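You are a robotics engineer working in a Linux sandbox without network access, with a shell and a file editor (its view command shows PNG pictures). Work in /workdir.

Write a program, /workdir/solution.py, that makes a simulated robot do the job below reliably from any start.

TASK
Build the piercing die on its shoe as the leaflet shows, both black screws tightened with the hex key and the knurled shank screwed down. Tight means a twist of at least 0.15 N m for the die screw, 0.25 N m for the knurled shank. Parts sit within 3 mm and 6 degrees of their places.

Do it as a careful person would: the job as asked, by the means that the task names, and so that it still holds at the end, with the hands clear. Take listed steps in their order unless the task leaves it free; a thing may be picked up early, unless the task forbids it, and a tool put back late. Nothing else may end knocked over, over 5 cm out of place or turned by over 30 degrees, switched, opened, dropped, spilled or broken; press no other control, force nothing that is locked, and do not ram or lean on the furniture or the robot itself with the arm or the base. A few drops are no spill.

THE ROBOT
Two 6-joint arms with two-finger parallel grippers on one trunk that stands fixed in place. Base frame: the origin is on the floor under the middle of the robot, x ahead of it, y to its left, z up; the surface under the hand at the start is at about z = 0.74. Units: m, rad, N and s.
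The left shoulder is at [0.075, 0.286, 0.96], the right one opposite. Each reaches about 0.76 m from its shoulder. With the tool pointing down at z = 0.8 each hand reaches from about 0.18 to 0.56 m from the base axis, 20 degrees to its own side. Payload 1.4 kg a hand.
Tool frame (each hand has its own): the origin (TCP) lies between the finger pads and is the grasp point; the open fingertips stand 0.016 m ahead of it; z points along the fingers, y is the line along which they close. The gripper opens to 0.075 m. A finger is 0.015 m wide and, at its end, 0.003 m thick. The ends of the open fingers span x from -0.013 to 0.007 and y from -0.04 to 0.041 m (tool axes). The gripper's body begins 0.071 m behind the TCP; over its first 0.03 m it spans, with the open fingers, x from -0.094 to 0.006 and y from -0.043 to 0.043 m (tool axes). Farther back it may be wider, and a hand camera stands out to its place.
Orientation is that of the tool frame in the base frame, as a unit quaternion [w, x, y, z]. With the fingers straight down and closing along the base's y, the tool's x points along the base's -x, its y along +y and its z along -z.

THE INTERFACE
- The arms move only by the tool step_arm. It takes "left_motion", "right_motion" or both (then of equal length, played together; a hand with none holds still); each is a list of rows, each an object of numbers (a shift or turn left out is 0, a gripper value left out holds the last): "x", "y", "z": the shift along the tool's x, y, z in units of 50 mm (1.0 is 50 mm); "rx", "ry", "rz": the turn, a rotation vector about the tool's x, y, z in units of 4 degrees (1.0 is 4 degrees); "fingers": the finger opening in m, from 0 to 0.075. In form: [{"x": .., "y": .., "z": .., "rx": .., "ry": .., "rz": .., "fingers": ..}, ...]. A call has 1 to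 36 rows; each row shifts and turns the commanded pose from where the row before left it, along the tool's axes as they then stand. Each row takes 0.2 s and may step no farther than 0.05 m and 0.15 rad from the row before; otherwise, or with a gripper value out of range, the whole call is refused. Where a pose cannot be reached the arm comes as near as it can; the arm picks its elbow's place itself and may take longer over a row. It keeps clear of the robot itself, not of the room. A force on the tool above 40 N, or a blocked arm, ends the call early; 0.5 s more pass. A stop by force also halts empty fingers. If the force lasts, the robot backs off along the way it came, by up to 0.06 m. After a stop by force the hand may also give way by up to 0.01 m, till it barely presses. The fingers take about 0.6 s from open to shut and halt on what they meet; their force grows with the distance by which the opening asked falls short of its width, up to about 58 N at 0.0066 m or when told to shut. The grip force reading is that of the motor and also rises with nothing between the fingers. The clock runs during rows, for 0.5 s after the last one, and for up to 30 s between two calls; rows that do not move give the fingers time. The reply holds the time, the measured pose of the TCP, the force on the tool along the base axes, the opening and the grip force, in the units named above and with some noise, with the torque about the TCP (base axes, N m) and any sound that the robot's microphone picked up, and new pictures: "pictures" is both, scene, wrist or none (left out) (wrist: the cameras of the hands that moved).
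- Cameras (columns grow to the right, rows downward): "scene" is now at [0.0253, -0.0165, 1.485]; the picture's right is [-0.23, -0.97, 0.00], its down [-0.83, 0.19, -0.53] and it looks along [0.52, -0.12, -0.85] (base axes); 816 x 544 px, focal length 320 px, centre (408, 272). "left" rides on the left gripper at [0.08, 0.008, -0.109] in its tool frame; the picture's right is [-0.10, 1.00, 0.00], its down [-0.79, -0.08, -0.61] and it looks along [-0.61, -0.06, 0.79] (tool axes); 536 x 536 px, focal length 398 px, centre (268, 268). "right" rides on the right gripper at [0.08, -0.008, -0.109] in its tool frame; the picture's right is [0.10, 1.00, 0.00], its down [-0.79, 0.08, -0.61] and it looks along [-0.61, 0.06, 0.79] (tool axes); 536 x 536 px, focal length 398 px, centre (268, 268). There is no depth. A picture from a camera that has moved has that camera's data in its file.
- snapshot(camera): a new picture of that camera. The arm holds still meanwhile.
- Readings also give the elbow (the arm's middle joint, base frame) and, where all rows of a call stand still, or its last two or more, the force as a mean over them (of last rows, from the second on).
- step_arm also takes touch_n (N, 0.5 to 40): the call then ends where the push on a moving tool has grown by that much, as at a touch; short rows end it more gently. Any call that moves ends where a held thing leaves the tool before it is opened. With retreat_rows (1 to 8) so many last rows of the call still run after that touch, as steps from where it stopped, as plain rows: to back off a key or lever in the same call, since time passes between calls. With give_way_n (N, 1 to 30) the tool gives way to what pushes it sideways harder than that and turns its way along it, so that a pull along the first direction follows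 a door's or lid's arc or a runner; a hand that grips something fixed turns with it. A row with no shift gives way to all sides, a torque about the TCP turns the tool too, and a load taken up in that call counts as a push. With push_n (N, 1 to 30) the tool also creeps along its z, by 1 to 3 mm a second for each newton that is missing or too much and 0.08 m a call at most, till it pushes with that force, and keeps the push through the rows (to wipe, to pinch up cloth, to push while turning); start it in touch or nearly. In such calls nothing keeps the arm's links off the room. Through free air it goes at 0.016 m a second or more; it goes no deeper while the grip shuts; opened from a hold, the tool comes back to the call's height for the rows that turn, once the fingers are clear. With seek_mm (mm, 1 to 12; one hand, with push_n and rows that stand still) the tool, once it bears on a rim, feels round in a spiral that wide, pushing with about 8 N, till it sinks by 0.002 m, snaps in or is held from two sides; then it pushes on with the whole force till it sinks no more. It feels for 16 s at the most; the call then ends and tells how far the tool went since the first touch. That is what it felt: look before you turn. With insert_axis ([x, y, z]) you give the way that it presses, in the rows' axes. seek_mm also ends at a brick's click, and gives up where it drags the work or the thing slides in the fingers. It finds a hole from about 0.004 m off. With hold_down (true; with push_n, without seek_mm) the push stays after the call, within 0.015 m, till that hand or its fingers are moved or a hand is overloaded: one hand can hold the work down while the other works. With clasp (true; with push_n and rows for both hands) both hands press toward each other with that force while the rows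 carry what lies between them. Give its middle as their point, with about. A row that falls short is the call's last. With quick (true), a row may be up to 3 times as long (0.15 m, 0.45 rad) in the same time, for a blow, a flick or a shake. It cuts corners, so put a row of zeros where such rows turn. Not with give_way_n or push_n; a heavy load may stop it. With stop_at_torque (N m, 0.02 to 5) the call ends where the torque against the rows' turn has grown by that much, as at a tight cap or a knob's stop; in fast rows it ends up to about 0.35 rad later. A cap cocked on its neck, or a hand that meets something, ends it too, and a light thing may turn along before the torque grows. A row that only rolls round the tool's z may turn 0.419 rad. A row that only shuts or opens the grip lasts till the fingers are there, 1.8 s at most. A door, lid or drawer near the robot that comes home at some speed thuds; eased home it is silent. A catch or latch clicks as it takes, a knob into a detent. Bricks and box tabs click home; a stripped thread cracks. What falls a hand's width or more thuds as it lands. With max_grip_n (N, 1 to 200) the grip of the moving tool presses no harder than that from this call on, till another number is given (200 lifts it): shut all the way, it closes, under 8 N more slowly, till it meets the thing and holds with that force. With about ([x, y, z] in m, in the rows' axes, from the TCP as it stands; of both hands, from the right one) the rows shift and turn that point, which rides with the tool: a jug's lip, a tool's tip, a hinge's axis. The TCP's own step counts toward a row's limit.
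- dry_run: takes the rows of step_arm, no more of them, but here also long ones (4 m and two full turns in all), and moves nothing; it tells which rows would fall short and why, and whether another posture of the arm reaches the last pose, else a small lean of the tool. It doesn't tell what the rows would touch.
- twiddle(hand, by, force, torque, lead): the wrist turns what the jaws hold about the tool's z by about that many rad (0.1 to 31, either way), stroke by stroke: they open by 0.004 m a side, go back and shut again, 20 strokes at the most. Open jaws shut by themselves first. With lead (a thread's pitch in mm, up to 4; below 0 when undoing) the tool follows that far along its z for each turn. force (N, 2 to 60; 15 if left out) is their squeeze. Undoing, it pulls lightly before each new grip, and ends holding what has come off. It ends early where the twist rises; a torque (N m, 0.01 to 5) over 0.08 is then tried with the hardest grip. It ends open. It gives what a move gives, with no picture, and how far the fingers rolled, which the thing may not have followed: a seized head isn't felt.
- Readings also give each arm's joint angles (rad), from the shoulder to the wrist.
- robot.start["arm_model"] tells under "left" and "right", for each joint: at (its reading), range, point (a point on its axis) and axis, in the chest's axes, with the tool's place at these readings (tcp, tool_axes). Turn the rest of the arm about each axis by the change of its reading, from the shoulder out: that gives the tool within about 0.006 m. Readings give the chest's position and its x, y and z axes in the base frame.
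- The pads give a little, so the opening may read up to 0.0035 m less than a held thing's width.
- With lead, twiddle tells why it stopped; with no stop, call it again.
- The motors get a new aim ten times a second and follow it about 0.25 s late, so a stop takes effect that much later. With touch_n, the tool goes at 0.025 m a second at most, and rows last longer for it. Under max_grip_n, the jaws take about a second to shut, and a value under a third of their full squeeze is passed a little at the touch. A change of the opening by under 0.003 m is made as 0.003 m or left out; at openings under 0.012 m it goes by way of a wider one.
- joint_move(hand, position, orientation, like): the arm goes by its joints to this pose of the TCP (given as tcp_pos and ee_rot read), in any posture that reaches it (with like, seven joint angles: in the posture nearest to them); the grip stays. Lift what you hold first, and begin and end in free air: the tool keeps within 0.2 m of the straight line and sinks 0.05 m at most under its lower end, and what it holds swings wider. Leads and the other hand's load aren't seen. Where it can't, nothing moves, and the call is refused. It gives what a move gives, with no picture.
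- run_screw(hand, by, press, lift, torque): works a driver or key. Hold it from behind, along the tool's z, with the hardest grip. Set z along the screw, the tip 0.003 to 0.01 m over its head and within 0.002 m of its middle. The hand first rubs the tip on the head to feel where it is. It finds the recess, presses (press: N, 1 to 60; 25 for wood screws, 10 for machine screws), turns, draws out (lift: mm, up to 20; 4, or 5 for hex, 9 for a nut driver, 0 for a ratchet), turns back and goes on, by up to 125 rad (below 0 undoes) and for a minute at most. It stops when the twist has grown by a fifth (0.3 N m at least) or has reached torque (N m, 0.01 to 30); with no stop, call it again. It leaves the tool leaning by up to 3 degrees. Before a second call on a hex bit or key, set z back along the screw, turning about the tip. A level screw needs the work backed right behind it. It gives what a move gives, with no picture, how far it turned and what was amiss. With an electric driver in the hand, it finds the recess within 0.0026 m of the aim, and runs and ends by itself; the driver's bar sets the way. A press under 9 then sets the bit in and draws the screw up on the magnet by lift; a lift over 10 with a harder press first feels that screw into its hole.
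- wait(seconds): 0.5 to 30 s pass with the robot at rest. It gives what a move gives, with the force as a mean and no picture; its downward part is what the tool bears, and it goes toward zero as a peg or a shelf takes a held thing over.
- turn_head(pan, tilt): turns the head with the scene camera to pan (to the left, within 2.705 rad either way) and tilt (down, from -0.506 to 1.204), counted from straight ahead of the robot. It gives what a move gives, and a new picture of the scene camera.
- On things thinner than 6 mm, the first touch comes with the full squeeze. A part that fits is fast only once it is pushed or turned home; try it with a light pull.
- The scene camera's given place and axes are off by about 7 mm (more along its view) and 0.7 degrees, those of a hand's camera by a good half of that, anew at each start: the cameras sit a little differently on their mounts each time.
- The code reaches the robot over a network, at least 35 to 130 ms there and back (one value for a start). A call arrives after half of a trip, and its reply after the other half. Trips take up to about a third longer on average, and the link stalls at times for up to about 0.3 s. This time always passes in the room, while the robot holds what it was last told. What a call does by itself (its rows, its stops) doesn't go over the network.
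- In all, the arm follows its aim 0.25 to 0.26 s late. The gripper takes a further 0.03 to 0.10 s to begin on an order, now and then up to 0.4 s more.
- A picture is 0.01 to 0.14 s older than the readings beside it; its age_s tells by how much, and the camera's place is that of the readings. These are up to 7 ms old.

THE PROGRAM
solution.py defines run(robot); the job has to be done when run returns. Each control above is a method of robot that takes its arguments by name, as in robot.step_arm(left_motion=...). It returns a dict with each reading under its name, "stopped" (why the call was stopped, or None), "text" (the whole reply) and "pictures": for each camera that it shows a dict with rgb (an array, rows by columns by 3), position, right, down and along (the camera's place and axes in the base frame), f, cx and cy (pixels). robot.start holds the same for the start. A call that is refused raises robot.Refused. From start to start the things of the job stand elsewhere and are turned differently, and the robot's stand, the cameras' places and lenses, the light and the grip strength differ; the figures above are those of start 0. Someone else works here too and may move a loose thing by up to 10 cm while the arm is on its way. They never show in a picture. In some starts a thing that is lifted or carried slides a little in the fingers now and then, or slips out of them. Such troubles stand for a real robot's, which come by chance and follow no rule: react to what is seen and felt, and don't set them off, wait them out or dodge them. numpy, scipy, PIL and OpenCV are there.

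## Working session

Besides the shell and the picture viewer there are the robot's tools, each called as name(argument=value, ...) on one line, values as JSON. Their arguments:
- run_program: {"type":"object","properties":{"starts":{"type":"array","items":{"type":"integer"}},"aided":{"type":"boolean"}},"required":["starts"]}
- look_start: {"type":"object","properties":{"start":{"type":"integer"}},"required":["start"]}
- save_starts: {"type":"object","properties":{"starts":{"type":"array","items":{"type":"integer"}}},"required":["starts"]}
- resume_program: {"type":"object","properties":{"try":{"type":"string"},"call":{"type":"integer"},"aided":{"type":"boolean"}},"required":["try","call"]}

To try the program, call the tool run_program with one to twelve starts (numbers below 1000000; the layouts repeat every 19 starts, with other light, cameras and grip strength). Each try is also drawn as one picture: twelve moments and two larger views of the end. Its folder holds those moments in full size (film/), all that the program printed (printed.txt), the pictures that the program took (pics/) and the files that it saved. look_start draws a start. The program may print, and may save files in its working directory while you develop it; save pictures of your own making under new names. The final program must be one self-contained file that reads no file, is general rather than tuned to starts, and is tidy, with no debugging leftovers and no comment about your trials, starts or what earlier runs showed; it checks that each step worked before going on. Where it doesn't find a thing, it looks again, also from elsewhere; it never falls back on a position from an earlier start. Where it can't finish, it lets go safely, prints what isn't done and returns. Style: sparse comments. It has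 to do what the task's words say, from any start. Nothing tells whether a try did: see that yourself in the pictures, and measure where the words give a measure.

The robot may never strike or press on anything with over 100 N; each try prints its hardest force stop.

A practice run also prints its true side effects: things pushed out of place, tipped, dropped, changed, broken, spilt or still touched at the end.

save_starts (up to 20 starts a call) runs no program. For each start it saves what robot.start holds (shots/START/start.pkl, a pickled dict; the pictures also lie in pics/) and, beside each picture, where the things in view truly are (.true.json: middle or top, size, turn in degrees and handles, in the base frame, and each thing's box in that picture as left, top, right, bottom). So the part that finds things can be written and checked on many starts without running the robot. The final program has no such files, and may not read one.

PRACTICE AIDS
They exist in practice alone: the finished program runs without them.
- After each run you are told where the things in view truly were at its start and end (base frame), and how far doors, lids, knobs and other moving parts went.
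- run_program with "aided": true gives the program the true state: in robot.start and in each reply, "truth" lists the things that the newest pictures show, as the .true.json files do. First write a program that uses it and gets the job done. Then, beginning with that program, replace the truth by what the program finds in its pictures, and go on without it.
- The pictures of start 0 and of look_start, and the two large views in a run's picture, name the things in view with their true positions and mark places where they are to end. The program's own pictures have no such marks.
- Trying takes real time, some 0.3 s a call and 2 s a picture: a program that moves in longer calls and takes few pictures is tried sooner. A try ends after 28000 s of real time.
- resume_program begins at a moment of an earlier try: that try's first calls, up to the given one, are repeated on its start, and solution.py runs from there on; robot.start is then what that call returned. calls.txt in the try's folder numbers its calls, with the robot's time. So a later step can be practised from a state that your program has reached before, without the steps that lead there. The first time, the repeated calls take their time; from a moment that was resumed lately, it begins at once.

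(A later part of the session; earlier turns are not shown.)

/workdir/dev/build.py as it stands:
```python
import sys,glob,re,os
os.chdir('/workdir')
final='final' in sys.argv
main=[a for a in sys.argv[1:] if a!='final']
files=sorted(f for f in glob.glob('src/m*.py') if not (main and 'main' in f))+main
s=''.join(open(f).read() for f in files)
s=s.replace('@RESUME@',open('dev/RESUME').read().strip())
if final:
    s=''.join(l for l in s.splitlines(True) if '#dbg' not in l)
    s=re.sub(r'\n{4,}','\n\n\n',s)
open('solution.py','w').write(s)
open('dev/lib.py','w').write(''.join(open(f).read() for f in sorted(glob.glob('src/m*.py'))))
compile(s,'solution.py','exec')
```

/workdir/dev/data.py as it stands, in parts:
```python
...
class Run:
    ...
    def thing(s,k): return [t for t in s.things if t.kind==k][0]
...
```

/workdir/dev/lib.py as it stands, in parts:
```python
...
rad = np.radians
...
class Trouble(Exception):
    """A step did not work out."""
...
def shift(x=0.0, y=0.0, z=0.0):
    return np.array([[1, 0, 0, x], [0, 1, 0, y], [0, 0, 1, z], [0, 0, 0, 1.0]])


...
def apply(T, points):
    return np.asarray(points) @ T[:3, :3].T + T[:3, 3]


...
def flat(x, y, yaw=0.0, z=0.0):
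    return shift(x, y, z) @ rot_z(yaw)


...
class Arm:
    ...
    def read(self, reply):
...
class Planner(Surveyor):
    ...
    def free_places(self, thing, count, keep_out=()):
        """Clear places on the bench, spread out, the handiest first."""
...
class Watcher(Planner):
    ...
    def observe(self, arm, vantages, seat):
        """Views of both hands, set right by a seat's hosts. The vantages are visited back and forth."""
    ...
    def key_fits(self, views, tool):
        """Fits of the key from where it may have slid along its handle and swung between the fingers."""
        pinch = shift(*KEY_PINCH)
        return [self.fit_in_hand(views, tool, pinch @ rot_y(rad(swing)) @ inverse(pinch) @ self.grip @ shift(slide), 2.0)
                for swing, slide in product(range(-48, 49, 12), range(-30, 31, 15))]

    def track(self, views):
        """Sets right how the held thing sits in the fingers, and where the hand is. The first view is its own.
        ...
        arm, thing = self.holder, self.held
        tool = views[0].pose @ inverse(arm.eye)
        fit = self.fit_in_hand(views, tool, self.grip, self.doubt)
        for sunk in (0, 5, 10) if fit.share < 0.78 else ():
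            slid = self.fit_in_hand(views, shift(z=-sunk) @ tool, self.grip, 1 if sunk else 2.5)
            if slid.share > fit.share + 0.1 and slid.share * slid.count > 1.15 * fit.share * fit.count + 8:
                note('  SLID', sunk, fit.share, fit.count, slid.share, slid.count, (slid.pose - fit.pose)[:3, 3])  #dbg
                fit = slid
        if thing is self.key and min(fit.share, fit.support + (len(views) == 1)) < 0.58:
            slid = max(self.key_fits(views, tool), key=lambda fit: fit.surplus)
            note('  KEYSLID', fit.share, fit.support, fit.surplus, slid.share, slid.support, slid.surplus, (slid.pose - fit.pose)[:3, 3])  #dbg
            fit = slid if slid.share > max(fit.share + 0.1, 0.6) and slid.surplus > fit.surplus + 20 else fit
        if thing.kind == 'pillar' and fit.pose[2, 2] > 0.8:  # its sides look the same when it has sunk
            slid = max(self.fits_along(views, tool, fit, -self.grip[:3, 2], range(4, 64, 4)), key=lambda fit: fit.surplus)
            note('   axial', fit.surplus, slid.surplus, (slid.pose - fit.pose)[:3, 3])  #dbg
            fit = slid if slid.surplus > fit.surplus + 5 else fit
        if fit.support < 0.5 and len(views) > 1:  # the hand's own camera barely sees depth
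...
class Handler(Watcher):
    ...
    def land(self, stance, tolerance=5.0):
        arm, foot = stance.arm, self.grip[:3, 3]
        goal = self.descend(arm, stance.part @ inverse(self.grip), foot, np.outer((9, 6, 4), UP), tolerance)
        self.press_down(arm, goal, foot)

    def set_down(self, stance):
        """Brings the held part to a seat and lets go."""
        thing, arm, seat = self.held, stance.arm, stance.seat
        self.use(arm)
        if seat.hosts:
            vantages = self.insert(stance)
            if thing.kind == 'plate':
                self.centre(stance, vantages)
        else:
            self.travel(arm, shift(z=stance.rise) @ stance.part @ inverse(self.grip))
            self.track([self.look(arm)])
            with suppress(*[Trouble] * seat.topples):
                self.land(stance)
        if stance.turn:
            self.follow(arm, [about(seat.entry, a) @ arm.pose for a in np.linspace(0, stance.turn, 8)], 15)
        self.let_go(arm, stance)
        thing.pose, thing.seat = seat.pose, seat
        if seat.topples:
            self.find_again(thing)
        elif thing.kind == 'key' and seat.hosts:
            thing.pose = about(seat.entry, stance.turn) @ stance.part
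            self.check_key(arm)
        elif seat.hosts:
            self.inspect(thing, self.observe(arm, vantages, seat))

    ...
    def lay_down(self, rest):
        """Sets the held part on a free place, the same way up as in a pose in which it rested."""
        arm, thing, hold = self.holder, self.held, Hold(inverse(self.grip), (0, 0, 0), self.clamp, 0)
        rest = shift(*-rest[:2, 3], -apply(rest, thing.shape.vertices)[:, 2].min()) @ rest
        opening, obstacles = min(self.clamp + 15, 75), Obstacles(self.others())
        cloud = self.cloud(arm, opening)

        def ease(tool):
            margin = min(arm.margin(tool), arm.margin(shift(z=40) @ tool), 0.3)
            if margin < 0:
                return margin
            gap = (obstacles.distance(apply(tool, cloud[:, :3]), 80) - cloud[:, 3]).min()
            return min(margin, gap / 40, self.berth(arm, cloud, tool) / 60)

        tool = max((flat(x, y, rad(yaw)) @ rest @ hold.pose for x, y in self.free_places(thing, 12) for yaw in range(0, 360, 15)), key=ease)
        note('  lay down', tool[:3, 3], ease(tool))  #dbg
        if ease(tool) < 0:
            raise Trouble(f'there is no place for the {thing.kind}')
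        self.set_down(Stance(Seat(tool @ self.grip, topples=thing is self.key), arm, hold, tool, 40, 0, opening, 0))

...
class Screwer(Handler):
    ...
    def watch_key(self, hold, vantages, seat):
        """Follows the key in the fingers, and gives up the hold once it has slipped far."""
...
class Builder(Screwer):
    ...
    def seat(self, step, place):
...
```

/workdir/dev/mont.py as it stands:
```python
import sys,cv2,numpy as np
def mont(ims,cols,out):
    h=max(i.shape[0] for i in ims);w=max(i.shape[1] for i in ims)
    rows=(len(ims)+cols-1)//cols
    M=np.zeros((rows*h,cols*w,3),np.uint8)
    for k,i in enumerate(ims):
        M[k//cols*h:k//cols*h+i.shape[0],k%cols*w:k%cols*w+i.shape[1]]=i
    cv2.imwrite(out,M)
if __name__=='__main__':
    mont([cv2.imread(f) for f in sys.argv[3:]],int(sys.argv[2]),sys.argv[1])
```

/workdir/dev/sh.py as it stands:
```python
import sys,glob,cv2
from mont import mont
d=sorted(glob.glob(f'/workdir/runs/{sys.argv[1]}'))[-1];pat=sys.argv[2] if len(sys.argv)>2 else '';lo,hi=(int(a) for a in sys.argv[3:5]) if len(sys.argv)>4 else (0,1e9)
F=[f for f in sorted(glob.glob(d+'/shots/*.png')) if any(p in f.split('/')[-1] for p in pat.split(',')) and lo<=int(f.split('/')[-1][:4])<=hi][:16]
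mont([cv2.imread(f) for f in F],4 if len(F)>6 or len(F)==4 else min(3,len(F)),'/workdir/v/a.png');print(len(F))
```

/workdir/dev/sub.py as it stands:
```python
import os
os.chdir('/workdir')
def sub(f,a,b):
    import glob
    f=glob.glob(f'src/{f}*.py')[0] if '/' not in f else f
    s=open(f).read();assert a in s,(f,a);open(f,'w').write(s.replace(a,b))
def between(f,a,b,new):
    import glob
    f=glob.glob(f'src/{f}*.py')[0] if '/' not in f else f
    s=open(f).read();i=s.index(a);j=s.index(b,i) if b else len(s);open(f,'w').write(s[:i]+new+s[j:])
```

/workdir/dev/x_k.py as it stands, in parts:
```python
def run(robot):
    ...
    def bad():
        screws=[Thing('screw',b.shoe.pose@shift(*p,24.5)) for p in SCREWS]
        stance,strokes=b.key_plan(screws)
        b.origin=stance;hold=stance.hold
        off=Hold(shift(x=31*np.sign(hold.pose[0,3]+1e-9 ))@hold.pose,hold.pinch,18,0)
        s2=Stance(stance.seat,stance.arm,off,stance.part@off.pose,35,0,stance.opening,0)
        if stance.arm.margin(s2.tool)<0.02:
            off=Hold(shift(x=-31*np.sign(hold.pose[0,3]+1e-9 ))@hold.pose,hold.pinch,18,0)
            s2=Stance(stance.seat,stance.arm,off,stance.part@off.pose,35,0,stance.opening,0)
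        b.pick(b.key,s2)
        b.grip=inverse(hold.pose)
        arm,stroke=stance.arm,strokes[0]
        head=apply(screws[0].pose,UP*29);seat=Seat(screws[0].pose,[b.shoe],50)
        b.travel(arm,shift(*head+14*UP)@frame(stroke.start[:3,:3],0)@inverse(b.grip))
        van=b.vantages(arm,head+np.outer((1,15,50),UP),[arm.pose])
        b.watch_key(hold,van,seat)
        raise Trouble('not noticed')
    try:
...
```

```bash
cd /workdir; export OMP_NUM_THREADS=1; awk '{m=$4; if($3>1 && $5<m) m=$5; if(m<0.66) c++; if (m<0.7) d++} END{print c,d,NR}' /tmp/kt72.txt; PYTHONPATH=dev python - <<'E'
from sub import *
sub('m8_',"range(-48, 49, 12)","range(-84, 85, 12)")
sub('m8_',"fit.support + (len(views) == 1)) < 0.58","fit.support + (len(views) == 1)) < 0.64")
sub('m8_',"""        rest = shift(*-rest[:2, 3], -apply(rest, thing.shape.vertices)[:, 2].min()) @ rest
""","""        rests = [shift(*-T[:2, 3], -apply(T, thing.shape.vertices)[:, 2].min()) @ T
                 for T in ([rest, arm.pose @ self.grip] if thing is self.key else [rest])]
""")
sub('m8_',"""        tool = max((flat(x, y, rad(yaw)) @ rest @ hold.pose for x, y in self.free_places(thing, 12) for yaw in range(0, 360, 15)), key=ease)
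""","""        choices = product(self.free_places(thing, 12), range(0, 360, 15), rests)
        tool = max((flat(*place, rad(yaw)) @ T @ hold.pose for place, yaw, T in choices), key=ease)
""")
sub('m8_',"""            with suppress(*[Trouble] * seat.topples):
                self.land(stance)
""","""            with suppress(Trouble if seat.topples else ()):
                self.land(stance)
""")
E
python -c "
from contextlib import suppress
try:
    with suppress(()): raise ValueError
except ValueError: print('ok')"; sed -n 1,240p src/m5_body.py
```

```text
8 27 330
ok


# ---------------------------------------------------------------- motion

TRUNK = Obstacles([Thing('trunk', np.eye(4))])


def hand_cloud(side):
    """Spheres (x, y, z, radius) that cover one finger, and the rest of the hand."""
    finger = []
    for z in (16, 12, 8, 4, 0, -5, -10, -16, -23, -30, -38, -46, -55):
        low, thick = (np.interp(-z, -FINGER[:, 0], FINGER[:, i]) for i in (1, 2))
        for t in np.linspace(0, 1, 4 if z > -12 else 6):
            finger += [(7 + t * (low - 7), y, z, 0) for y in (0, thick * (1 - 0.4 * t))]
    hand = [(x, y, -70, 14) for x in np.linspace(-81, -6, 5) for y in np.linspace(-33, 33, 5)]
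    hand += [(-44, 0, z, 33) for z in range(-105, -200, -22)] + [(-44, 0, z, 44) for z in (-175, -225)]
    hand += [(x, 8 * side, -114, 9) for x in range(0, 80, 15)] + [(88, 8 * side, -114, 17)]
    finger, hand = np.array(finger), np.array(hand, float)
    for spheres in (finger, hand):
        spheres[:, 3] += 0.025 * norm(spheres[:, :3] - (0, 0, 10), axis=1)
    return finger, hand


def apart(a, b):
    """The gap between two sets of spheres."""
    return (norm(a[:, None, :3] - b[:, :3], axis=2) - a[:, None, 3] - b[:, 3]).min()


def line(A, B, step=12.0):
    change = untwist(inverse(A) @ B)
    count = int(max(norm(change[:3]), 150 * norm(change[3:])) / step) + 1
    return [A @ twist(change * i / count) for i in range(1, count + 1)]


class Body:
    """Moves the arms to true poses, clear of the known things, and takes pictures."""

    def __init__(self, robot):
        self.robot = robot
        self.arms = [Arm(name, robot.start) for name in ('left', 'right')]
        self.clouds = {arm: hand_cloud(arm.side) for arm in self.arms}
        self.things = [Thing('trunk', np.eye(4))]
        self.headroom = 150.0
        self.random = np.random.default_rng(0)
        self.holder, self.held, self.grip, self.clamp = None, None, np.eye(4), 0.0
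        self.doubt, self.key_adrift = 1.0, False
        self.calls = 0  #dbg

    def tr(self, *names): return [(t['name'][-5:], np.array(t['centre']) * 1e3 - BENCH, t['yaw'], t['tilt']) for t in getattr(self, 'truth', []) if any(n in t['name'] for n in names)]  #dbg
    def near(self, t): return min([(np.array(x['centre']) * 1e3 - BENCH - t.middle, x['yaw'], x['tilt']) for x in getattr(self, 'truth', []) if KIND.get(x['name']) == t.kind], key=lambda x: norm(x[0]), default='')  #dbg
    def others(self, *things):
        return [t for t in self.things if t not in things and t is not self.held]

    def partner(self, arm):
        return self.arms[arm is self.arms[0]]

    def cloud(self, arm, *openings):
        finger, hand = self.clouds[arm]
        fingers = np.vstack([finger + (0, opening / 2, 0, 0) for opening in openings])
        return np.vstack([fingers, fingers * (1, -1, 1, 1), hand])

    def gap(self, cloud, T, obstacles, horizon=30.0):
        """The room around some spheres. Under the headroom, where unknown things may stand, it counts as small."""
        points, radii = apply(T, cloud[:, :3]), cloud[:, 3]
        height = (points[:, 2] - radii).min()
        return min((obstacles.distance(points, horizon + 50) - radii).min(), height, max(height - self.headroom, 4), horizon)

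    def berth(self, arm, cloud, T):
        """How far a hand may still go toward the trunk, be it truly or by the readings."""
        def gap(pose):
            return (TRUNK.distance(apply(pose, cloud[:, :3]), 99) - cloud[:, 3]).min()

        true = gap(T) - 7
        return true if true > 33 else min(true, gap(arm.chain(arm.joints_for(T))[6]))

    def raised(self, arm, T, z, inward=0):
        """The pose lifted to z, and drawn toward the shoulder or pushed out as far as the reach asks."""
        outward = unit((T[:3, 3] - arm.base) * (1, 1, 0))
        for radial in (0, -10, 10, -20, 20, -35, 35, -50, 50, -75, 75, -100, 100, -140, 140):
            pose = shift(*outward * (radial - inward) + UP * max(z - T[2, 3], 0)) @ T
            if arm.margin(pose) > 0:
                return pose
        return T

    def travel(self, arm, goal, fingers=None):
        arm.astray = np.zeros(3)
        for _ in range(3):
            path = self.path(arm, arm.pose, goal, fingers or arm.width)
            if not path:
                raise Trouble(f'the {arm.name} hand has no clear path')
            if not self.follow(arm, *path, fingers=fingers):
                return self.anchor(arm)
            self.slide(arm, self.raised(arm, arm.pose, arm.pose[2, 3] + 15, 15))
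            self.anchor(arm)
        raise Trouble(f'the {arm.name} arm is blocked')

    def anchor(self, arm):
        """Names the commanded pose outright where the sum of the rows has strayed from it."""
        lag = untwist(inverse(arm.command) @ arm.reading)
        if norm(lag[:3]) > 2.5 or norm(lag[3:]) > 0.017:
            x, y, z, w = Rotation.from_matrix(arm.command[:3, :3]).as_quat().tolist()
            try:
                self.take(self.robot.joint_move(hand=arm.name, position=((arm.command[:3, 3] + BENCH) / 1000).tolist(),
                                                orientation=[w, x, y, z], like=list(self.reply[arm.name + '_joint angles'])))
                if norm(lag[:3]) > 5 or norm((arm.command - arm.reading)[:3, 3]) > 4: note('  lag', arm.name, lag[:3], untwist(inverse(arm.command) @ arm.reading)[:3], self.reply['stopped'])  #dbg
            except self.robot.Refused:
                note('  REFUSED', arm.name, lag[:3], sys.exc_info()[1])  #dbg
                if norm(lag[:3]) > 8:
                    arm.command = arm.reading
        if norm((arm.command - arm.reading)[:3, 3]) > 18:
            raise Trouble(f'the {arm.name} hand does not get to its place')

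    def path(self, arm, start, goal, opening, detours=200):
        """The lowest clear path between two poses and the speeds along it, or None."""
        cloud, other = self.cloud(arm, opening), self.partner(arm)
        if arm is self.holder:
            cloud = np.vstack([cloud, np.insert(apply(self.grip, self.held.shape.skin), 3, 0, 1)])
        load = [Thing(self.held.kind, other.pose @ self.grip)] if self.holder is other else []
        obstacles, neighbour = Obstacles(self.others() + load), other.skeleton(other.pose)

        def room(T):
            return min(self.gap(cloud, T, obstacles, 45), self.berth(arm, cloud, T), apart(arm.skeleton(T), neighbour) / 2)

        def better(best, a, b):
            score, path, gaps = 0, [], []
            for T in map(arm.nearest, line(start, a) + arm.arc(a, b) + line(b, goal)):
                path.append(T)
                gaps.append(room(T))
                wanted = min(18, *(gap - 1 + 0.3 * norm(T[:2, 3] - p[:2]) for p, gap in ends))
                score = min(score, (gaps[-1] - wanted) / 4 + min(gaps[-1], 3) - min(wanted, 3))
                if score < best[0]:
                    return best
            return score, path, gaps, [a, b]

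        ends, best = [(T[:3, 3], room(T)) for T in (start, goal)], (-np.inf,)
        for inward, z in product((0, 80, 160), (0, 60, 90, 120, 150, 180, 220, 260, 310)):
            if best[0] < 0 and not 0 < z < min(start[2, 3], goal[2, 3]):
                best = better(best, *(self.raised(arm, T, z, inward) for T in (start, goal)))
        for i in range(detours):
            if best[0] < -1.5:
                vias, step = best[3][:], self.random.normal(0, (50, 50, 50, 0.15, 0.15, 0.15)) * self.random.uniform(0.3, 2)
                vias[i % 2] = arm.nearest(shift(*step[:3]) @ vias[i % 2] @ twist(step * (0, 0, 0, 1, 1, 1)))
                best = better(best, *vias)
        score, path, gaps, _ = best
        if score < -1.5 and detours: note('  tight path', score, arm.name, start[:3, 3], goal[:3, 3], min(gaps))  #dbg
        if min(gaps) > min(0, ends[0][1], gaps[-1]) - 3 and gaps[-1] > -3:
            return path, np.clip(np.array(gaps) * 1.1, 12, 45)

    def take(self, reply):
        for arm in self.arms:
            arm.read(reply)
        self.reply = reply
        self.calls += 1  #dbg
        if reply.get('truth'): self.truth = reply['truth']  #dbg
        return reply

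    def send(self, arm, commands, fingers=None, **options):
        """Plays commanded poses, one a row. Returns whether it was stopped."""
        for first in range(0, len(commands), 36):
            rows = []
            for T in commands[first:first + 36]:
                step = untwist(inverse(arm.command) @ T) / np.r_[[50] * 3, [rad(4)] * 3]
                rows.append(dict(zip(('x', 'y', 'z', 'rx', 'ry', 'rz'), step.tolist())))
                arm.command = T
            if fingers is not None:
                arm.opening = float(np.clip(fingers, 0, 75))
                rows[0]['fingers'] = arm.opening / 1000
            reply = self.take(self.robot.step_arm(**{arm.name + '_motion': rows}, **options))
            stopped = bool(reply['stopped']) or any('out of reach' in key for key in reply)
            if stopped:
                note('  STOP', arm.name, reply['stopped'], [(k, reply[k]) for k in reply if 'reach' in k], arm.force, arm.width)  #dbg
                arm.command = arm.reading
                self.take(self.robot.wait(seconds=0.5))
            if arm is self.holder and arm.width < self.clamp - 3:
                self.held.pose = arm.pose @ self.grip
                lost, self.holder, self.held = self.held, None, None
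                raise Lost(lost, 'slipped out of the fingers')
            if stopped:
                return True
        return False

    def follow(self, arm, path, speed=45.0, **options):
        """Goes through true poses at speed mm a row."""
        corners = [arm.command] + [arm.chain(arm.joints_for(T))[6] for T in path]
        steps = [untwist(inverse(A) @ B) for A, B in zip(corners, corners[1:])]
        rows = np.cumsum(np.r_[0, np.array([max(norm(s[:3]), 330 * norm(s[3:]), 1e-6) for s in steps]) / speed])
        count = int(rows[-1]) + 1
        commands = []
        for at in np.interp(np.arange(1, count + 1) / count * rows[-1], rows, range(len(corners))):
            i = min(int(at), len(steps) - 1)
            commands.append(corners[i] @ twist(steps[i] * (at - i)))
        return self.send(arm, commands, **options)

    def slide(self, arm, goal, speed=12.0, **options):
        return self.follow(arm, line(arm.pose, goal)[1:-1] + [goal], speed, **options)

    def stay(self, arm, rows=1, **options):
        return self.send(arm, [arm.command] * rows, **options)

    def look(self, arm):
        """A picture, taken once the arm has come to rest."""
        for _ in range(6):
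            before = arm.q
            self.stay(arm)
            if abs(arm.q - before).max() < 0.004:
                break
        if _ > 1: note('  settle', _, arm.force, arm.torque)  #dbg
        reply = self.robot.snapshot(camera=arm.name)
        self.calls += 1; gather(self, reply)  #dbg
        view = View(reply['pictures'][arm.name], arm)
        view.carries = self.held if arm is self.holder else None
        return view

    def park(self, arm):
        self.travel(arm, arm.around(75 * arm.side, 270, 260))

    def use(self, arm):
        """Gets the other arm out of the way."""
        other = self.partner(arm)
        if other is not self.holder and other.q[0] * other.side < rad(70):
            self.park(other)

    def approach(self, arm, goal):
        """Takes an empty hand to a pose if there is a clear path."""
        try:
            self.travel(arm, goal, fingers=75)
        except Trouble:
            return False
        return True

    def visit(self, arm, goal):
        self.use(arm)
        return self.approach(arm, goal)

    def aim(self, arm, point, distance, turn, tilt, lean=0.0, row=130):
        """Tool pose from which the camera sees the point above the fingertips; angles in degrees."""
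        heading = np.arctan2(*(point - arm.base)[1::-1])
        T = pointing(heading + rad(turn), rad(tilt)) @ rot_x(rad(lean))
        target = apply(T @ arm.eye, distance * unit(np.array([0, row - 268, 398.0])))
        return shift(*point - target) @ T
```

```bash
cd /workdir; export OMP_NUM_THREADS=1; python - <<'E'
s=open('dev/x_k.py').read()
s=s.replace("""        b.watch_key(hold,van,seat)
""","""        if int(os.getcwd().split('start')[-1])%2==0 or os.getcwd().endswith('135'):
            b.track(b.observe(arm,van,seat));b.key_adrift=True
            raise Trouble('forced adrift')
        b.watch_key(hold,van,seat)
""")
open('dev/x_k.py','w').write(s)
E
python dev/build.py dev/x_common.py dev/x_k.py
```

```text
(no output)
```

run_program(starts=[135,137,138,140,141,142,143,144], aided=true)

```text
start 135: the program ran to its end; ended at 1721 s after 1000 calls; force stops 0; side effects: none; picture: runs/076_start135/film.png
truly, at the start (base frame, m): guide pillar middle [0.393, 0.32, 0.801], turned -90.0 degrees; dowel pin middle [0.231, 0.273, 0.757], turned 53.0 degrees; die button middle [0.361, 0.134, 0.749], turned 57.0 degrees; die spring middle [0.341, -0.324, 0.765], turned -91.0 degrees; guide bush middle [0.2, -0.126, 0.753], turned 93.0 degrees; punch middle [0.542, 0.072, 0.764], turned -108.0 degrees; guide pillar middle [0.393, 0.27, 0.801], turned -90.0 degrees; dowel pin middle [0.272, -0.043, 0.757], turned 32.0 degrees; die button middle [0.365, 0.4, 0.752], turned 60.0 degrees; guide bush middle [0.491, -0.109, 0.753], turned 75.0 degrees; punch middle [0.415, 0.008, 0.764], turned -28.0 degrees; die block middle [0.395, -0.191, 0.748], turned -29.0 degrees; punch plate middle [0.331, -0.423, 0.749], turned -174.0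 degrees; die screw middle [0.237, -0.056, 0.745], turned -50.0 degrees; die screw middle [0.496, 0.273, 0.745], turned -112.0 degrees; knurled shank middle [0.247, 0.439, 0.759], turned -4.0 degrees
truly, at the end (base frame, m): guide pillar middle [0.393, 0.32, 0.801], turned -90.0 degrees; dowel pin middle [0.231, 0.273, 0.757], turned 53.0 degrees; die button middle [0.361, 0.134, 0.749], turned 57.0 degrees; die spring middle [0.341, -0.324, 0.765], turned -91.0 degrees; guide bush middle [0.2, -0.126, 0.753], turned 93.0 degrees; punch middle [0.542, 0.072, 0.764], turned -108.0 degrees; guide pillar middle [0.393, 0.27, 0.801], turned -90.0 degrees; dowel pin middle [0.272, -0.043, 0.757], turned 32.0 degrees; die button middle [0.365, 0.4, 0.752], turned 60.0 degrees; die spring middle [0.524, -0.286, 0.765], turned -66.0 degrees; guide bush middle [0.491, -0.109, 0.753], turned 75.0 degrees; punch middle [0.415, 0.008, 0.764], turned -28.0 degrees; die block middle [0.398, -0.194, 0.748], turned -25.0 degrees; punch plate middle [0.331, -0.423, 0.749], turned -174.0 degrees; die screw middle [0.237, -0.056, 0.745], turned -50.0 degrees; die screw middle [0.496, 0.273, 0.745], turned -112.0 degrees
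Mishap: forced adrift.
Mishap: the right hand lands on something.
Mishap: the right hand lands on something.
Mishap: the right hand lands on something.
Mishap: the key does not go in.
stowed
calls 1000 real 1172

start 137: the program ran to its end; ended at 353 s after 246 calls; force stops 0; side effects: none; picture: runs/076_start137/film.png
truly, at the start (base frame, m): dowel pin middle [0.36, 0.018, 0.757], turned 19.0 degrees; die button middle [0.666, 0.149, 0.752], turned -165.0 degrees; die spring middle [0.569, -0.287, 0.765], turned 66.0 degrees; guide bush middle [0.504, -0.299, 0.753], turned 91.0 degrees; punch middle [0.314, -0.094, 0.764], turned -107.0 degrees; guide pillar middle [0.493, 0.17, 0.801], turned -90.0 degrees; dowel pin middle [0.577, 0.118, 0.757], turned -4.0 degrees; die button middle [0.272, -0.011, 0.752], turned 10.0 degrees; die spring middle [0.627, -0.001, 0.765], turned -157.0 degrees; guide bush middle [0.748, -0.41, 0.753], turned 114.0 degrees; punch middle [0.547, -0.051, 0.764], turned 103.0 degrees; die block middle [0.393, -0.288, 0.748], turned 119.0 degrees; punch plate middle [0.405, -0.465, 0.749], turned -74.0 degrees; die screw middle [0.342, -0.04, 0.745], turned 161.0 degrees; die screw middle [0.533, 0.017, 0.745], turned 152.0 degrees; knurled shank middle [0.304, -0.141, 0.759], turned 68.0 degrees
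truly, at the end (base frame, m): guide pillar middle [0.493, 0.22, 0.801], turned -90.0 degrees; dowel pin middle [0.36, 0.018, 0.757], turned 19.0 degrees; die button middle [0.666, 0.149, 0.752], turned -165.0 degrees; die spring middle [0.569, -0.287, 0.765], turned 66.0 degrees; guide bush middle [0.504, -0.299, 0.753], turned 91.0 degrees; punch middle [0.314, -0.094, 0.764], turned -107.0 degrees; guide pillar middle [0.493, 0.17, 0.801], turned -90.0 degrees; dowel pin middle [0.577, 0.118, 0.757], turned -4.0 degrees; die button middle [0.272, -0.011, 0.752], turned 10.0 degrees; die spring middle [0.627, -0.001, 0.765], turned -157.0 degrees; guide bush middle [0.748, -0.41, 0.753], turned 114.0 degrees; punch middle [0.547, -0.051, 0.764], turned 103.0 degrees; die block middle [0.393, -0.288, 0.748], turned 119.0 degrees; punch plate middle [0.405, -0.465, 0.749], turned -74.0 degrees; die screw middle [0.342, -0.04, 0.745], turned 161.0 degrees; die screw middle [0.533, 0.017, 0.745], turned 152.0 degrees
Mishap: the key has slipped in the fingers.
stowed
calls 246 real 97

start 138: the program ran to its end; ended at 436 s after 292 calls; force stops 0; side effects: none; picture: runs/076_start138/film.png
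truly, at the start (base frame, m): guide pillar middle [0.443, 0.22, 0.801], turned -90.0 degrees; dowel pin middle [0.268, -0.089, 0.757], turned 175.0 degrees; die button middle [0.256, 0.218, 0.752], turned 31.0 degrees; die spring middle [0.432, -0.527, 0.765], turned -177.0 degrees; guide bush middle [0.504, -0.3, 0.753], turned -120.0 degrees; punch middle [0.506, 0.082, 0.764], turned -141.0 degrees; guide pillar middle [0.443, 0.17, 0.801], turned -90.0 degrees; dowel pin middle [0.328, -0.005, 0.757], turned -52.0 degrees; die button middle [0.292, -0.011, 0.752], turned 174.0 degrees; die spring middle [0.284, -0.247, 0.765], turned -157.0 degrees; guide bush middle [0.357, -0.277, 0.753], turned -104.0 degrees; punch middle [0.605, 0.206, 0.764], turned 135.0 degrees; die block middle [0.488, -0.389, 0.748], turned 161.0 degrees; punch plate middle [0.327, -0.341, 0.749], turned -3.0 degrees; die screw middle [0.511, 0.158, 0.745], turned -147.0 degrees; die screw middle [0.52, 0.02, 0.745], turned -23.0 degrees
truly, at the end (base frame, m): guide pillar middle [0.443, 0.22, 0.801], turned -90.0 degrees; dowel pin middle [0.268, -0.089, 0.757], turned 175.0 degrees; die button middle [0.256, 0.218, 0.752], turned 31.0 degrees; die spring middle [0.432, -0.527, 0.765], turned -177.0 degrees; guide bush middle [0.504, -0.3, 0.753], turned -120.0 degrees; punch middle [0.506, 0.082, 0.764], turned -141.0 degrees; guide pillar middle [0.443, 0.17, 0.801], turned -90.0 degrees; dowel pin middle [0.328, -0.005, 0.757], turned -52.0 degrees; die button middle [0.292, -0.011, 0.752], turned 174.0 degrees; die spring middle [0.284, -0.247, 0.765], turned -157.0 degrees; guide bush middle [0.357, -0.277, 0.753], turned -104.0 degrees; punch middle [0.605, 0.206,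 0.764], turned 135.0 degrees; die block middle [0.488, -0.389, 0.748], turned 161.0 degrees; punch plate middle [0.327, -0.341, 0.749], turned -3.0 degrees; die screw middle [0.511, 0.158, 0.745], turned -147.0 degrees; die screw middle [0.52, 0.02, 0.745], turned -23.0 degrees
Mishap: forced adrift.
stowed
calls 292 real 106

start 140: the program ran to its end; ended at 458 s after 310 calls; force stops 0; side effects: none; picture: runs/076_start140/film.png
truly, at the start (base frame, m): guide pillar middle [0.493, 0.22, 0.801], turned -90.0 degrees; dowel pin middle [0.679, 0.254, 0.757], turned 27.0 degrees; die button middle [0.355, -0.011, 0.752], turned 60.0 degrees; die spring middle [0.543, -0.247, 0.765], turned 82.0 degrees; guide bush middle [0.648, -0.454, 0.753], turned 148.0 degrees; punch middle [0.592, 0.055, 0.764], turned 88.0 degrees; guide pillar middle [0.493, 0.17, 0.801], turned -90.0 degrees; dowel pin middle [0.675, 0.124, 0.757], turned -64.0 degrees; die button middle [0.302, -0.008, 0.752], turned -31.0 degrees; guide bush middle [0.474, -0.432, 0.753], turned 7.0 degrees; punch middle [0.55, -0.174, 0.764], turned 139.0 degrees; die block middle [0.322, -0.142, 0.748], turned -55.0 degrees; punch plate middle [0.342, -0.385, 0.749], turned -119.0 degrees; die screw middle [0.315, 0.245, 0.745], turned -135.0 degrees; die screw middle [0.555, 0.019, 0.745], turned 98.0 degrees; knurled shank middle [0.509, 0.326, 0.759], turned -160.0 degrees
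truly, at the end (base frame, m): guide pillar middle [0.493, 0.22, 0.801], turned -90.0 degrees; dowel pin middle [0.679, 0.254, 0.757], turned 27.0 degrees; die button middle [0.355, -0.011, 0.752], turned 60.0 degrees; die spring middle [0.543, -0.247, 0.765], turned 82.0 degrees; guide bush middle [0.648, -0.454, 0.753], turned 148.0 degrees; punch middle [0.592, 0.055, 0.764], turned 88.0 degrees; guide pillar middle [0.493, 0.17, 0.801], turned -90.0 degrees; dowel pin middle [0.675, 0.124, 0.757], turned -64.0 degrees; die button middle [0.302, -0.008, 0.752], turned -31.0 degrees; die spring middle [0.53, -0.324, 0.765], turned 108.0 degrees; guide bush middle [0.474, -0.432, 0.753], turned 7.0 degrees; punch middle [0.55, -0.174, 0.764], turned 139.0 degrees; die block middle [0.322, -0.142, 0.748], turned -55.0 degrees; punch plate middle [0.342, -0.385, 0.749], turned -119.0 degrees; die screw middle [0.315, 0.245, 0.745], turned -135.0 degrees; die screw middle [0.555, 0.019, 0.745], turned 98.0 degrees
Mishap: forced adrift.
stowed
calls 310 real 119

start 141: the program ran to its end; ended at 353 s after 233 calls; force stops 0; side effects: none; picture: runs/076_start141/film.png
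truly, at the start (base frame, m): guide pillar middle [0.493, 0.32, 0.801], turned -90.0 degrees; dowel pin middle [0.578, 0.173, 0.757], turned -164.0 degrees; die button middle [0.311, 0.144, 0.752], turned 121.0 degrees; die spring middle [0.607, -0.239, 0.765], turned 77.0 degrees; guide bush middle [0.518, -0.176, 0.753], turned -167.0 degrees; punch middle [0.601, 0.296, 0.764], turned -117.0 degrees; guide pillar middle [0.493, 0.27, 0.801], turned -90.0 degrees; dowel pin middle [0.329, 0.372, 0.757], turned 111.0 degrees; die button middle [0.54, 0.021, 0.752], turned 141.0 degrees; die spring middle [0.589, -0.068, 0.765], turned 35.0 degrees; guide bush middle [0.616, -0.126, 0.753], turned 105.0 degrees; punch middle [0.446, -0.161, 0.764], turned 142.0 degrees; die block middle [0.35, -0.155, 0.748], turned 166.0 degrees; punch plate middle [0.458, -0.31, 0.749], turned 104.0 degrees; die screw middle [0.285, 0.324, 0.745], turned -95.0 degrees; die screw middle [0.286, 0.267, 0.745], turned 93.0 degrees
truly, at the end (base frame, m): guide pillar middle [0.493, 0.32, 0.801], turned -90.0 degrees; dowel pin middle [0.578, 0.173, 0.757], turned -164.0 degrees; die button middle [0.311, 0.144, 0.752], turned 121.0 degrees; die spring middle [0.607, -0.239, 0.765], turned 77.0 degrees; guide bush middle [0.518, -0.176, 0.753], turned -167.0 degrees; punch middle [0.601, 0.296, 0.764], turned -117.0 degrees; guide pillar middle [0.493, 0.27, 0.801], turned -90.0 degrees; dowel pin middle [0.329, 0.372, 0.757], turned 111.0 degrees; die button middle [0.54, 0.021, 0.752], turned 141.0 degrees; die spring middle [0.589, -0.068, 0.765], turned 35.0 degrees; guide bush middle [0.616, -0.126, 0.753], turned 105.0 degrees; punch middle [0.446, -0.161, 0.764], turned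 142.0 degrees; die block middle [0.35, -0.155, 0.748], turned 166.0 degrees; punch plate middle [0.458, -0.31, 0.749], turned 104.0 degrees; die screw middle [0.285, 0.324, 0.745], turned -95.0 degrees; die screw middle [0.286, 0.267, 0.745], turned 93.0 degrees
Mishap: the key has slipped in the fingers.
stowed
calls 233 real 85

start 142: the program ran to its end; ended at 489 s after 361 calls; force stops 0; side effects: none; picture: runs/076_start142/film.png
truly, at the start (base frame, m): guide pillar middle [0.543, 0.27, 0.801], turned -90.0 degrees; dowel pin middle [0.374, 0.264, 0.757], turned -3.0 degrees; die button middle [0.644, 0.185, 0.752], turned -153.0 degrees; die spring middle [0.403, -0.169, 0.765], turned -81.0 degrees; guide bush middle [0.622, -0.156, 0.753], turned 146.0 degrees; punch middle [0.447, -0.055, 0.764], turned -115.0 degrees; guide pillar middle [0.543, 0.22, 0.801], turned -90.0 degrees; dowel pin middle [0.435, 0.019, 0.757], turned 126.0 degrees; die button middle [0.582, 0.346, 0.752], turned -170.0 degrees; die spring middle [0.568, -0.197, 0.765], turned 87.0 degrees; guide bush middle [0.36, -0.431, 0.753], turned -146.0 degrees; punch middle [0.623, -0.08, 0.764], turned 107.0 degrees; die block middle [0.604, -0.339, 0.748], turned -143.0 degrees; punch plate middle [0.379, -0.271, 0.749], turned 11.0 degrees; die screw middle [0.557, 0.079, 0.745], turned 174.0 degrees; die screw middle [0.36, 0.341, 0.745], turned -32.0 degrees
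truly, at the end (base frame, m): guide pillar middle [0.543, 0.27, 0.801], turned -90.0 degrees; dowel pin middle [0.374, 0.264, 0.757], turned -3.0 degrees; die button middle [0.644, 0.185, 0.752], turned -153.0 degrees; die spring middle [0.403, -0.169, 0.765], turned -81.0 degrees; guide bush middle [0.622, -0.156, 0.753], turned 146.0 degrees; punch middle [0.447, -0.055, 0.764], turned -115.0 degrees; guide pillar middle [0.543, 0.22, 0.801], turned -90.0 degrees; dowel pin middle [0.435, 0.019, 0.757], turned 126.0 degrees; die button middle [0.582, 0.346, 0.752], turned -170.0 degrees; die spring middle [0.569, -0.191, 0.765], turned 77.0 degrees; guide bush middle [0.335, 0.068, 0.753], turned -131.0 degrees; punch middle [0.623, -0.08, 0.764], turned 107.0 degrees; die block middle [0.604, -0.339, 0.748], turned -143.0 degrees; punch plate middle [0.379, -0.271, 0.749], turned 11.0 degrees; die screw middle [0.557, 0.079, 0.745], turned 174.0 degrees; die screw middle [0.36, 0.341, 0.745], turned -32.0 degrees
Mishap: forced adrift.
stowed
calls 361 real 169

start 143: the program ran to its end; ended at 377 s after 265 calls; force stops 0; side effects: none; picture: runs/076_start143/film.png
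truly, at the start (base frame, m): guide pillar middle [0.543, 0.22, 0.801], turned -90.0 degrees; dowel pin middle [0.587, -0.014, 0.757], turned -38.0 degrees; die button middle [0.43, -0.002, 0.752], turned 83.0 degrees; guide bush middle [0.374, -0.194, 0.753], turned -37.0 degrees; punch middle [0.368, -0.016, 0.764], turned 57.0 degrees; guide pillar middle [0.543, 0.17, 0.801], turned -90.0 degrees; dowel pin middle [0.521, 0.28, 0.745], turned 91.0 degrees; die button middle [0.406, -0.114, 0.752], turned 1.0 degrees; die spring middle [0.428, -0.058, 0.765], turned 76.0 degrees; punch middle [0.556, 0.062, 0.764], turned 72.0 degrees; die block middle [0.523, -0.293, 0.748], turned -118.0 degrees; punch plate middle [0.394, -0.373, 0.749], turned 59.0 degrees; die screw middle [0.587, 0.175, 0.745], turned 67.0 degrees; knurled shank middle [0.631, 0.066, 0.759], turned 138.0 degrees; red hex key middle [0.618, -0.49, 0.805], turned -90.0 degrees
truly, at the end (base frame, m): guide pillar middle [0.543, 0.22, 0.801], turned -90.0 degrees; die button middle [0.43, -0.002, 0.752], turned 83.0 degrees; die spring middle [0.738, -0.426, 0.765], turned 32.0 degrees; guide bush middle [0.374, -0.194, 0.753], turned -37.0 degrees; punch middle [0.368, -0.016, 0.764], turned 57.0 degrees; guide pillar middle [0.543, 0.17, 0.801], turned -90.0 degrees; dowel pin middle [0.521, 0.28, 0.745], turned 91.0 degrees; die button middle [0.406, -0.114, 0.752], turned 1.0 degrees; die spring middle [0.428, -0.058, 0.765], turned 76.0 degrees; guide bush middle [0.627, -0.362, 0.753], turned -163.0 degrees; punch middle [0.556, 0.062, 0.764], turned 72.0 degrees; die block middle [0.523, -0.293, 0.748], turned -118.0 degrees; punch plate middle [0.394, -0.373, 0.749], turned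 59.0 degrees; knurled shank middle [0.631, 0.066, 0.759], turned 138.0 degrees
Mishap: the key has slipped in the fingers.
stowed
calls 265 real 105

start 144: the program ran to its end; ended at 460 s after 327 calls; force stops 0; side effects: none; picture: runs/076_start144/film.png
truly, at the start (base frame, m): guide pillar middle [0.493, 0.02, 0.801], turned -90.0 degrees; dowel pin middle [0.47, -0.145, 0.745], turned 91.0 degrees; die button middle [0.592, -0.227, 0.752], turned -157.0 degrees; die spring middle [0.593, -0.31, 0.765], turned -51.0 degrees; guide bush middle [0.563, -0.41, 0.753], turned 141.0 degrees; punch middle [0.268, -0.139, 0.764], turned -49.0 degrees; guide pillar middle [0.493, -0.03, 0.801], turned -90.0 degrees; dowel pin middle [0.273, 0.0, 0.757], turned 141.0 degrees; die button middle [0.393, -0.187, 0.752], turned 148.0 degrees; die spring middle [0.371, -0.68, 0.765], turned -109.0 degrees; guide bush middle [0.343, -0.433, 0.753], turned -73.0 degrees; punch middle [0.297, -0.04, 0.764], turned 120.0 degrees; die block middle [0.565, -0.508, 0.748], turned 109.0 degrees; punch plate middle [0.391, -0.557, 0.749], turned 34.0 degrees; die screw middle [0.33, -0.108, 0.745], turned -119.0 degrees; die screw middle [0.548, -0.163, 0.745], turned 70.0 degrees
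truly, at the end (base frame, m): guide pillar middle [0.493, 0.02, 0.801], turned -90.0 degrees; dowel pin middle [0.47, -0.145, 0.745], turned 91.0 degrees; die button middle [0.592, -0.227, 0.752], turned -157.0 degrees; die spring middle [0.593, -0.31, 0.765], turned -51.0 degrees; guide bush middle [0.563, -0.41, 0.753], turned 141.0 degrees; punch middle [0.268, -0.139, 0.764], turned -49.0 degrees; guide pillar middle [0.493, -0.03, 0.801], turned -90.0 degrees; dowel pin middle [0.273, 0.0, 0.757], turned 141.0 degrees; die button middle [0.393, -0.187, 0.752], turned 148.0 degrees; die spring middle [0.371, -0.68, 0.765], turned -109.0 degrees; guide bush middle [0.343, -0.433, 0.753], turned -73.0 degrees; punch middle [0.297, -0.04, 0.764], turned 120.0 degrees; die block middle [0.565, -0.508, 0.748], turned 109.0 degrees; punch plate middle [0.391, -0.557, 0.749], turned 34.0 degrees; die screw middle [0.33, -0.108, 0.745], turned -119.0 degrees; die screw middle [0.548, -0.163, 0.745], turned 70.0 degrees
Mishap: forced adrift.
stowed
calls 327 real 176
```

```bash
cd /workdir; sed -n '/^key plan/,$p' runs/076_start135/notes.txt | grep -v "wide\|host\|miss \|down \|  part" | cut -c1-170 | head -120
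```

```text
key plan 10.53 right tilt 8.0 0 [126, 126]
  sight key 0.88 92 [1.06 1.65 1.4 ] -0.09
  grip 17.1 18 [ 0.16 -0.55  0.46  0.18  0.28 -0.28]
  vantages 100 [(348, 160, 25)] barred 0
  SLID 0 0.23 144 0.42 129 [-9.85 18.74  0.73]
  KEYSLID 0.42 0.3 -4.05 0.92 0.84 73.35 [ 0.27 -1.19 -0.01]
   track 2 0.92 157 [-12.63  26.1    0.89] arm [ 0.65 -2.02  0.36] [0.46 0.34 0.4 ]
TROUBLE forced adrift
   track 1 0.98 59 [-0.01 -0.27  0.02] arm [0. 0. 0.] [0.56 0.1  0.72]
sweep 79 10 4 0
sweep 240 24 10 2
== state 325 stow
sweep 32 9 6 0
sweep 141 18 7 0
key plan right 2.46 7.74 tilt 0 [ -0.   -12.08  68.13] drop 0 [ 312.61 -216.23    9.  ] to [ 454.41 -392.13    5.15]
  spot key q 2.2 0.64 share 0.79 136 [-3.   8.5  0. ] [-0.4   0.13  0.04  0.04]
   blocked [ 0.19  4.35 -8.78] [0. 0. 4.] [ 0.1  3.  20.3]
TROUBLE the right hand lands on something
key plan right 1.02 7.74 tilt 0 [ -0.   -12.08  68.13] drop 0 [ 309.01 -207.54    9.02] to [ 454.41 -392.13    5.15]
  spot key q 2.01 0.74 share 0.75 165 [  6. -11.   0.] [-0.75 -0.48  0.23 -0.05]
  aside [0. 0. 2. 3.]
   blocked [ 0.26  4.79 -8.93] [-1.9   0.63  4.  ] [-1.9  5.6 23.9]
TROUBLE the right hand lands on something
key plan right 2.26 7.74 tilt 0 [ -0.   -12.08  68.13] drop 0 [ 313.89 -219.25    9.13] to [ 454.41 -392.13    5.15]
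  spot key q 2.19 0.7 share 0.8 137 [ 3.5 -4.   0. ] [-0.43  0.22  0.19  0.24]
   blocked [-0.19  4.46 -8.55] [0. 0. 4.] [-1.7  3.9 20.8]
TROUBLE the right hand lands on something
key plan left 1.62 2.06 tilt 0 [ 0.    9.96 64.91] drop 0 [ 316.74 -222.93    9.23] to [319.62 293.24   6.  ]
  spot key q 2.04 1.0 share 0.54 158 [ -5. -11.   0.] [-0.49  0.44 -0.04  0.61]
  grip 5.4 6.75 [ 0.9  -0.55  0.91  0.44 -0.15 -0.1 ]
  vantages 100 [(273, -74, 25), (297, -141, 33)] barred 0
  KEYSLID 0.58 0.69 21.95 0.62 0.75 27.95 [0.16 0.29 0.1 ]
   track 3 0.58 169 [-3.15  6.01  3.8 ] arm [-1.42  1.27  2.94] [0.38 0.4  0.38]
  KEYSLID 0.44 0.46 -1.25 0.47 0.51 4.4 [-0.27  0.04  0.62]
   track 3 0.44 245 [-0.47  1.23 -1.13] arm [-0.94  0.81  0.11] [0.31 0.38 0.25]
  foot [  0.85  -0.01 -16.49]
  PECK 0.0 0.0 inf
  KEYSLID 0.56 0.6 32.75 0.6 0.65 38.0 [-0.02  0.05  0.23]
   track 3 0.56 285 [ 0.33 -0.85 -0.31] arm [-0.4  -0.33 -2.31] [0.29 0.33 0.23]
  KEYSLID 0.45 0.5 -0.7 0.44 0.48 -2.6 [-0.01 -0.01 -0.04]
   track 3 0.45 246 [-0.54  0.65  1.2 ] arm [-0.86  0.26 -0.57] [0.3  0.38 0.24]
  foot [  0.43   0.66 -15.39]
  PECK -0.0 0.0 inf
  KEYSLID 0.59 0.63 41.05 0.6 0.64 42.75 [0.06 0.09 0.16]
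   track 3 0.59 291 [ 0.71 -0.16 -1.05] arm [-0.36  0.44 -2.06] [0.28 0.33 0.23]
  KEYSLID 0.43 0.48 -4.05 0.47 0.49 3.85 [0.04 0.11 0.  ]
   track 3 0.43 249 [-0.41 -0.37  0.2 ] arm [-0.67 -0.12 -1.33] [0.3  0.39 0.24]
  foot [ -0.32   1.07 -16.89]
  PECK -0.41 1.75 inf
  KEYSLID 0.61 0.67 40.35 0.55 0.61 24.8 [ 0.17  0.16 -0.49]
   track 3 0.61 257 [ 0.1  -0.51  0.  ] arm [-0.71 -0.23 -2.39] [0.29 0.33 0.24]
  KEYSLID 0.44 0.5 -2.6 0.45 0.5 -0.6 [ 0.    0.06 -0.11]
   track 3 0.44 248 [-0.09  0.66  0.54] arm [-0.69  0.07 -0.85] [0.31 0.39 0.25]
  foot [  0.03   0.95 -15.16]
  PECK -1.72 0.52 inf
  KEYSLID 0.56 0.62 30.2 0.59 0.61 38.85 [ 0.13  0.28 -0.98]
   track 3 0.56 284 [ 0.08 -0.7  -0.88] arm [-0.62 -0.35 -2.17] [0.29 0.33 0.24]
  KEYSLID 0.42 0.45 -7.65 0.47 0.5 5.75 [ 0.06  0.04 -0.7 ]
   track 3 0.42 257 [0.05 0.93 1.33] arm [-0.58  0.31 -0.96] [0.31 0.38 0.25]
  foot [  0.28   0.21 -14.78]
  PECK -1.31 -1.23 inf
  KEYSLID 0.56 0.63 31.05 0.58 0.62 38.2 [0.15 0.1  0.11]
   track 3 0.56 291 [ 0.21 -0.34 -1.2 ] arm [-0.47 -0.02 -2.61] [0.29 0.33 0.24]
  KEYSLID 0.55 0.59 28.05 0.54 0.58 24.35 [-0.1  -0.07 -0.03]
   track 3 0.55 271 [-0.54  0.34  0.32] arm [-0.8   0.27 -1.49] [0.29 0.34 0.23]
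  foot [ 0.62 -2.07 -3.74]
  PECK 0.41 -1.75 inf
  KEYSLID 0.54 0.6 26.3 0.52 0.57 19.5 [ 0.28 -0.03 -0.42]
   track 3 0.54 286 [ 0.28 -0.44 -0.52] arm [-0.64 -0.48 -2.58] [0.29 0.34 0.24]
  KEYSLID 0.53 0.56 22.35 0.54 0.57 24.95 [-0.12 -0.13 -2.42]
   track 3 0.53 277 [-0.67  0.93  2.8 ] arm [-0.94  0.49 -0.79] [0.29 0.33 0.23]
  foot [ 0.79 -1.37 -2.11]
  PECK 1.72 -0.52 inf
  KEYSLID 0.56 0.59 32.15 0.55 0.58 28.8 [0.04 0.32 2.17]
   track 3 0.56 293 [ 0.19 -0.27 -2.67] arm [-0.68 -0.09 -2.41] [0.28 0.33 0.23]
  KEYSLID 0.45 0.5 -0.4 0.44 0.47 -2.65 [0.07 0.15 1.33]
   track 3 0.45 252 [0.02 0.88 1.05] arm [-0.47  0.54 -0.86] [0.31 0.38 0.24]
  foot [  0.64   0.55 -13.78]
  PECK 1.31 1.23 inf
  KEYSLID 0.57 0.63 34.6 0.57 0.61 33.6 [-0.01 -0.02  0.27]
   track 3 0.57 292 [ 0.01 -1.18 -0.88] arm [-0.67 -0.5  -2.28] [0.28 0.33 0.23]
  KEYSLID 0.55 0.59 28.1 0.55 0.58 27.45 [ 0.22  0.22 -0.34]
   track 3 0.55 282 [-0.32 -0.62  0.89] arm [-1.07 -1.38 -1.61] [0.29 0.34 0.23]
  foot [-0.93 -4.73 -2.17]
  PECK -3.23 -1.59 inf
  KEYSLID 0.56 0.61 32.1 0.59 0.63 38.55 [-0.03  0.46 -0.5 ]
   track 3 0.56 282 [ 0.06  0.58 -1.14] arm [-1.17 -0.8  -2.75] [0.29 0.33 0.24]
  PECK -1.68 -3.19 inf
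  KEYSLID 0.56 0.63 31.4 0.51 0.55 17.2 [ 0.17  0.01 -0.1 ]
   track 3 0.56 288 [0.54 0.51 0.15] arm [-0.41 -0.61 -2.75] [0.29 0.33 0.24]
  PECK 0.52 -3.56 inf
  KEYSLID 0.57 0.63 33.4 0.48 0.5 9.4 [-0.22  0.02  0.64]
   track 3 0.57 288 [-0.4 -0.8  0.2] arm [-0.95 -1.42 -2.66] [0.29 0.33 0.24]
  PECK 2.51 -2.58 inf
  KEYSLID 0.59 0.64 40.3 0.54 0.57 26.3 [-0.05 -0.07  0.13]
   track 3 0.59 286 [ 0.23 -0.02  0.13] arm [-0.89 -1.54 -2.75] [0.28 0.33 0.23]
  PECK 3.55 -0.61 inf
  KEYSLID 0.55 0.6 30.6 0.44 0.47 -2.25 [-0.2  -0.03  0.74]
   track 3 0.55 292 [ 0.02  0.93 -0.28] arm [-0.69 -0.64 -2.85] [0.29 0.33 0.23]
  PECK 3.23 1.59 inf
  KEYSLID 0.57 0.62 36.7 0.58 0.62 37.85 [0.01 0.01 0.16]
   track 3 0.57 294 [-0.03 -1.19 -0.16] arm [-0.92 -1.65 -2.7 ] [0.28 0.33 0.23]
  KEYSLID 0.57 0.63 34.1 0.49 0.55 12.45 [-0.03 -0.13 -0.48]
   track 3 0.57 282 [-0.38  0.65  1.08] arm [-1.2  -0.9  -1.49] [0.29 0.34 0.24]
  foot [ 3.97  0.83 -2.18]
  PECK 1.68 3.19 inf
  KEYSLID 0.56 0.62 31.4 0.52 0.57 19.6 [-0.16 -0.49  0.29]
   track 3 0.56 288 [ 0.37  0.71 -0.53] arm [-0.76  0.   -2.49] [0.29 0.33 0.24]
  KEYSLID 0.42 0.45 -8.45 0.5 0.55 12.25 [ 0.2  -0.07 -1.79]
   track 3 0.42 261 [-0.3  -0.47  1.74] arm [-0.88 -0.56 -1.1 ] [0.31 0.37 0.26]
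  foot [ -0.36   1.22 -11.56]
  PECK -0.52 3.56 inf
  SLID 5 0.44 292 0.55 290 [ 0.24 -0.11 -2.75]
  KEYSLID 0.55 0.61 29.5 0.47 0.5 4.4 [ 0.05 -0.09  2.46]
   track 3 0.55 290 [ 0.31  0.1  -2.85] arm [-0.68 -0.36 -1.83] [0.3  0.34 0.24]
  KEYSLID 0.46 0.49 1.9 0.47 0.52 4.8 [-0.03 -0.16 -0.93]
   track 3 0.46 258 [-0.05 -0.18  1.63] arm [-0.79 -0.37 -0.84] [0.3  0.37 0.25]
  foot [ -0.13   1.09 -12.14]
  PECK -2.51 2.58 inf
  KEYSLID 0.51 0.56 15.7 0.49 0.53 10.25 [-0.2  -0.1   0.54]
```

```bash
cd /workdir/dev; export OMP_NUM_THREADS=1; python sh.py 076_start135 spot 200 1000; cp ../v/a.png ../v/b.png; python sh.py 076_start135 track 220 1000
```

```text
10
16
```

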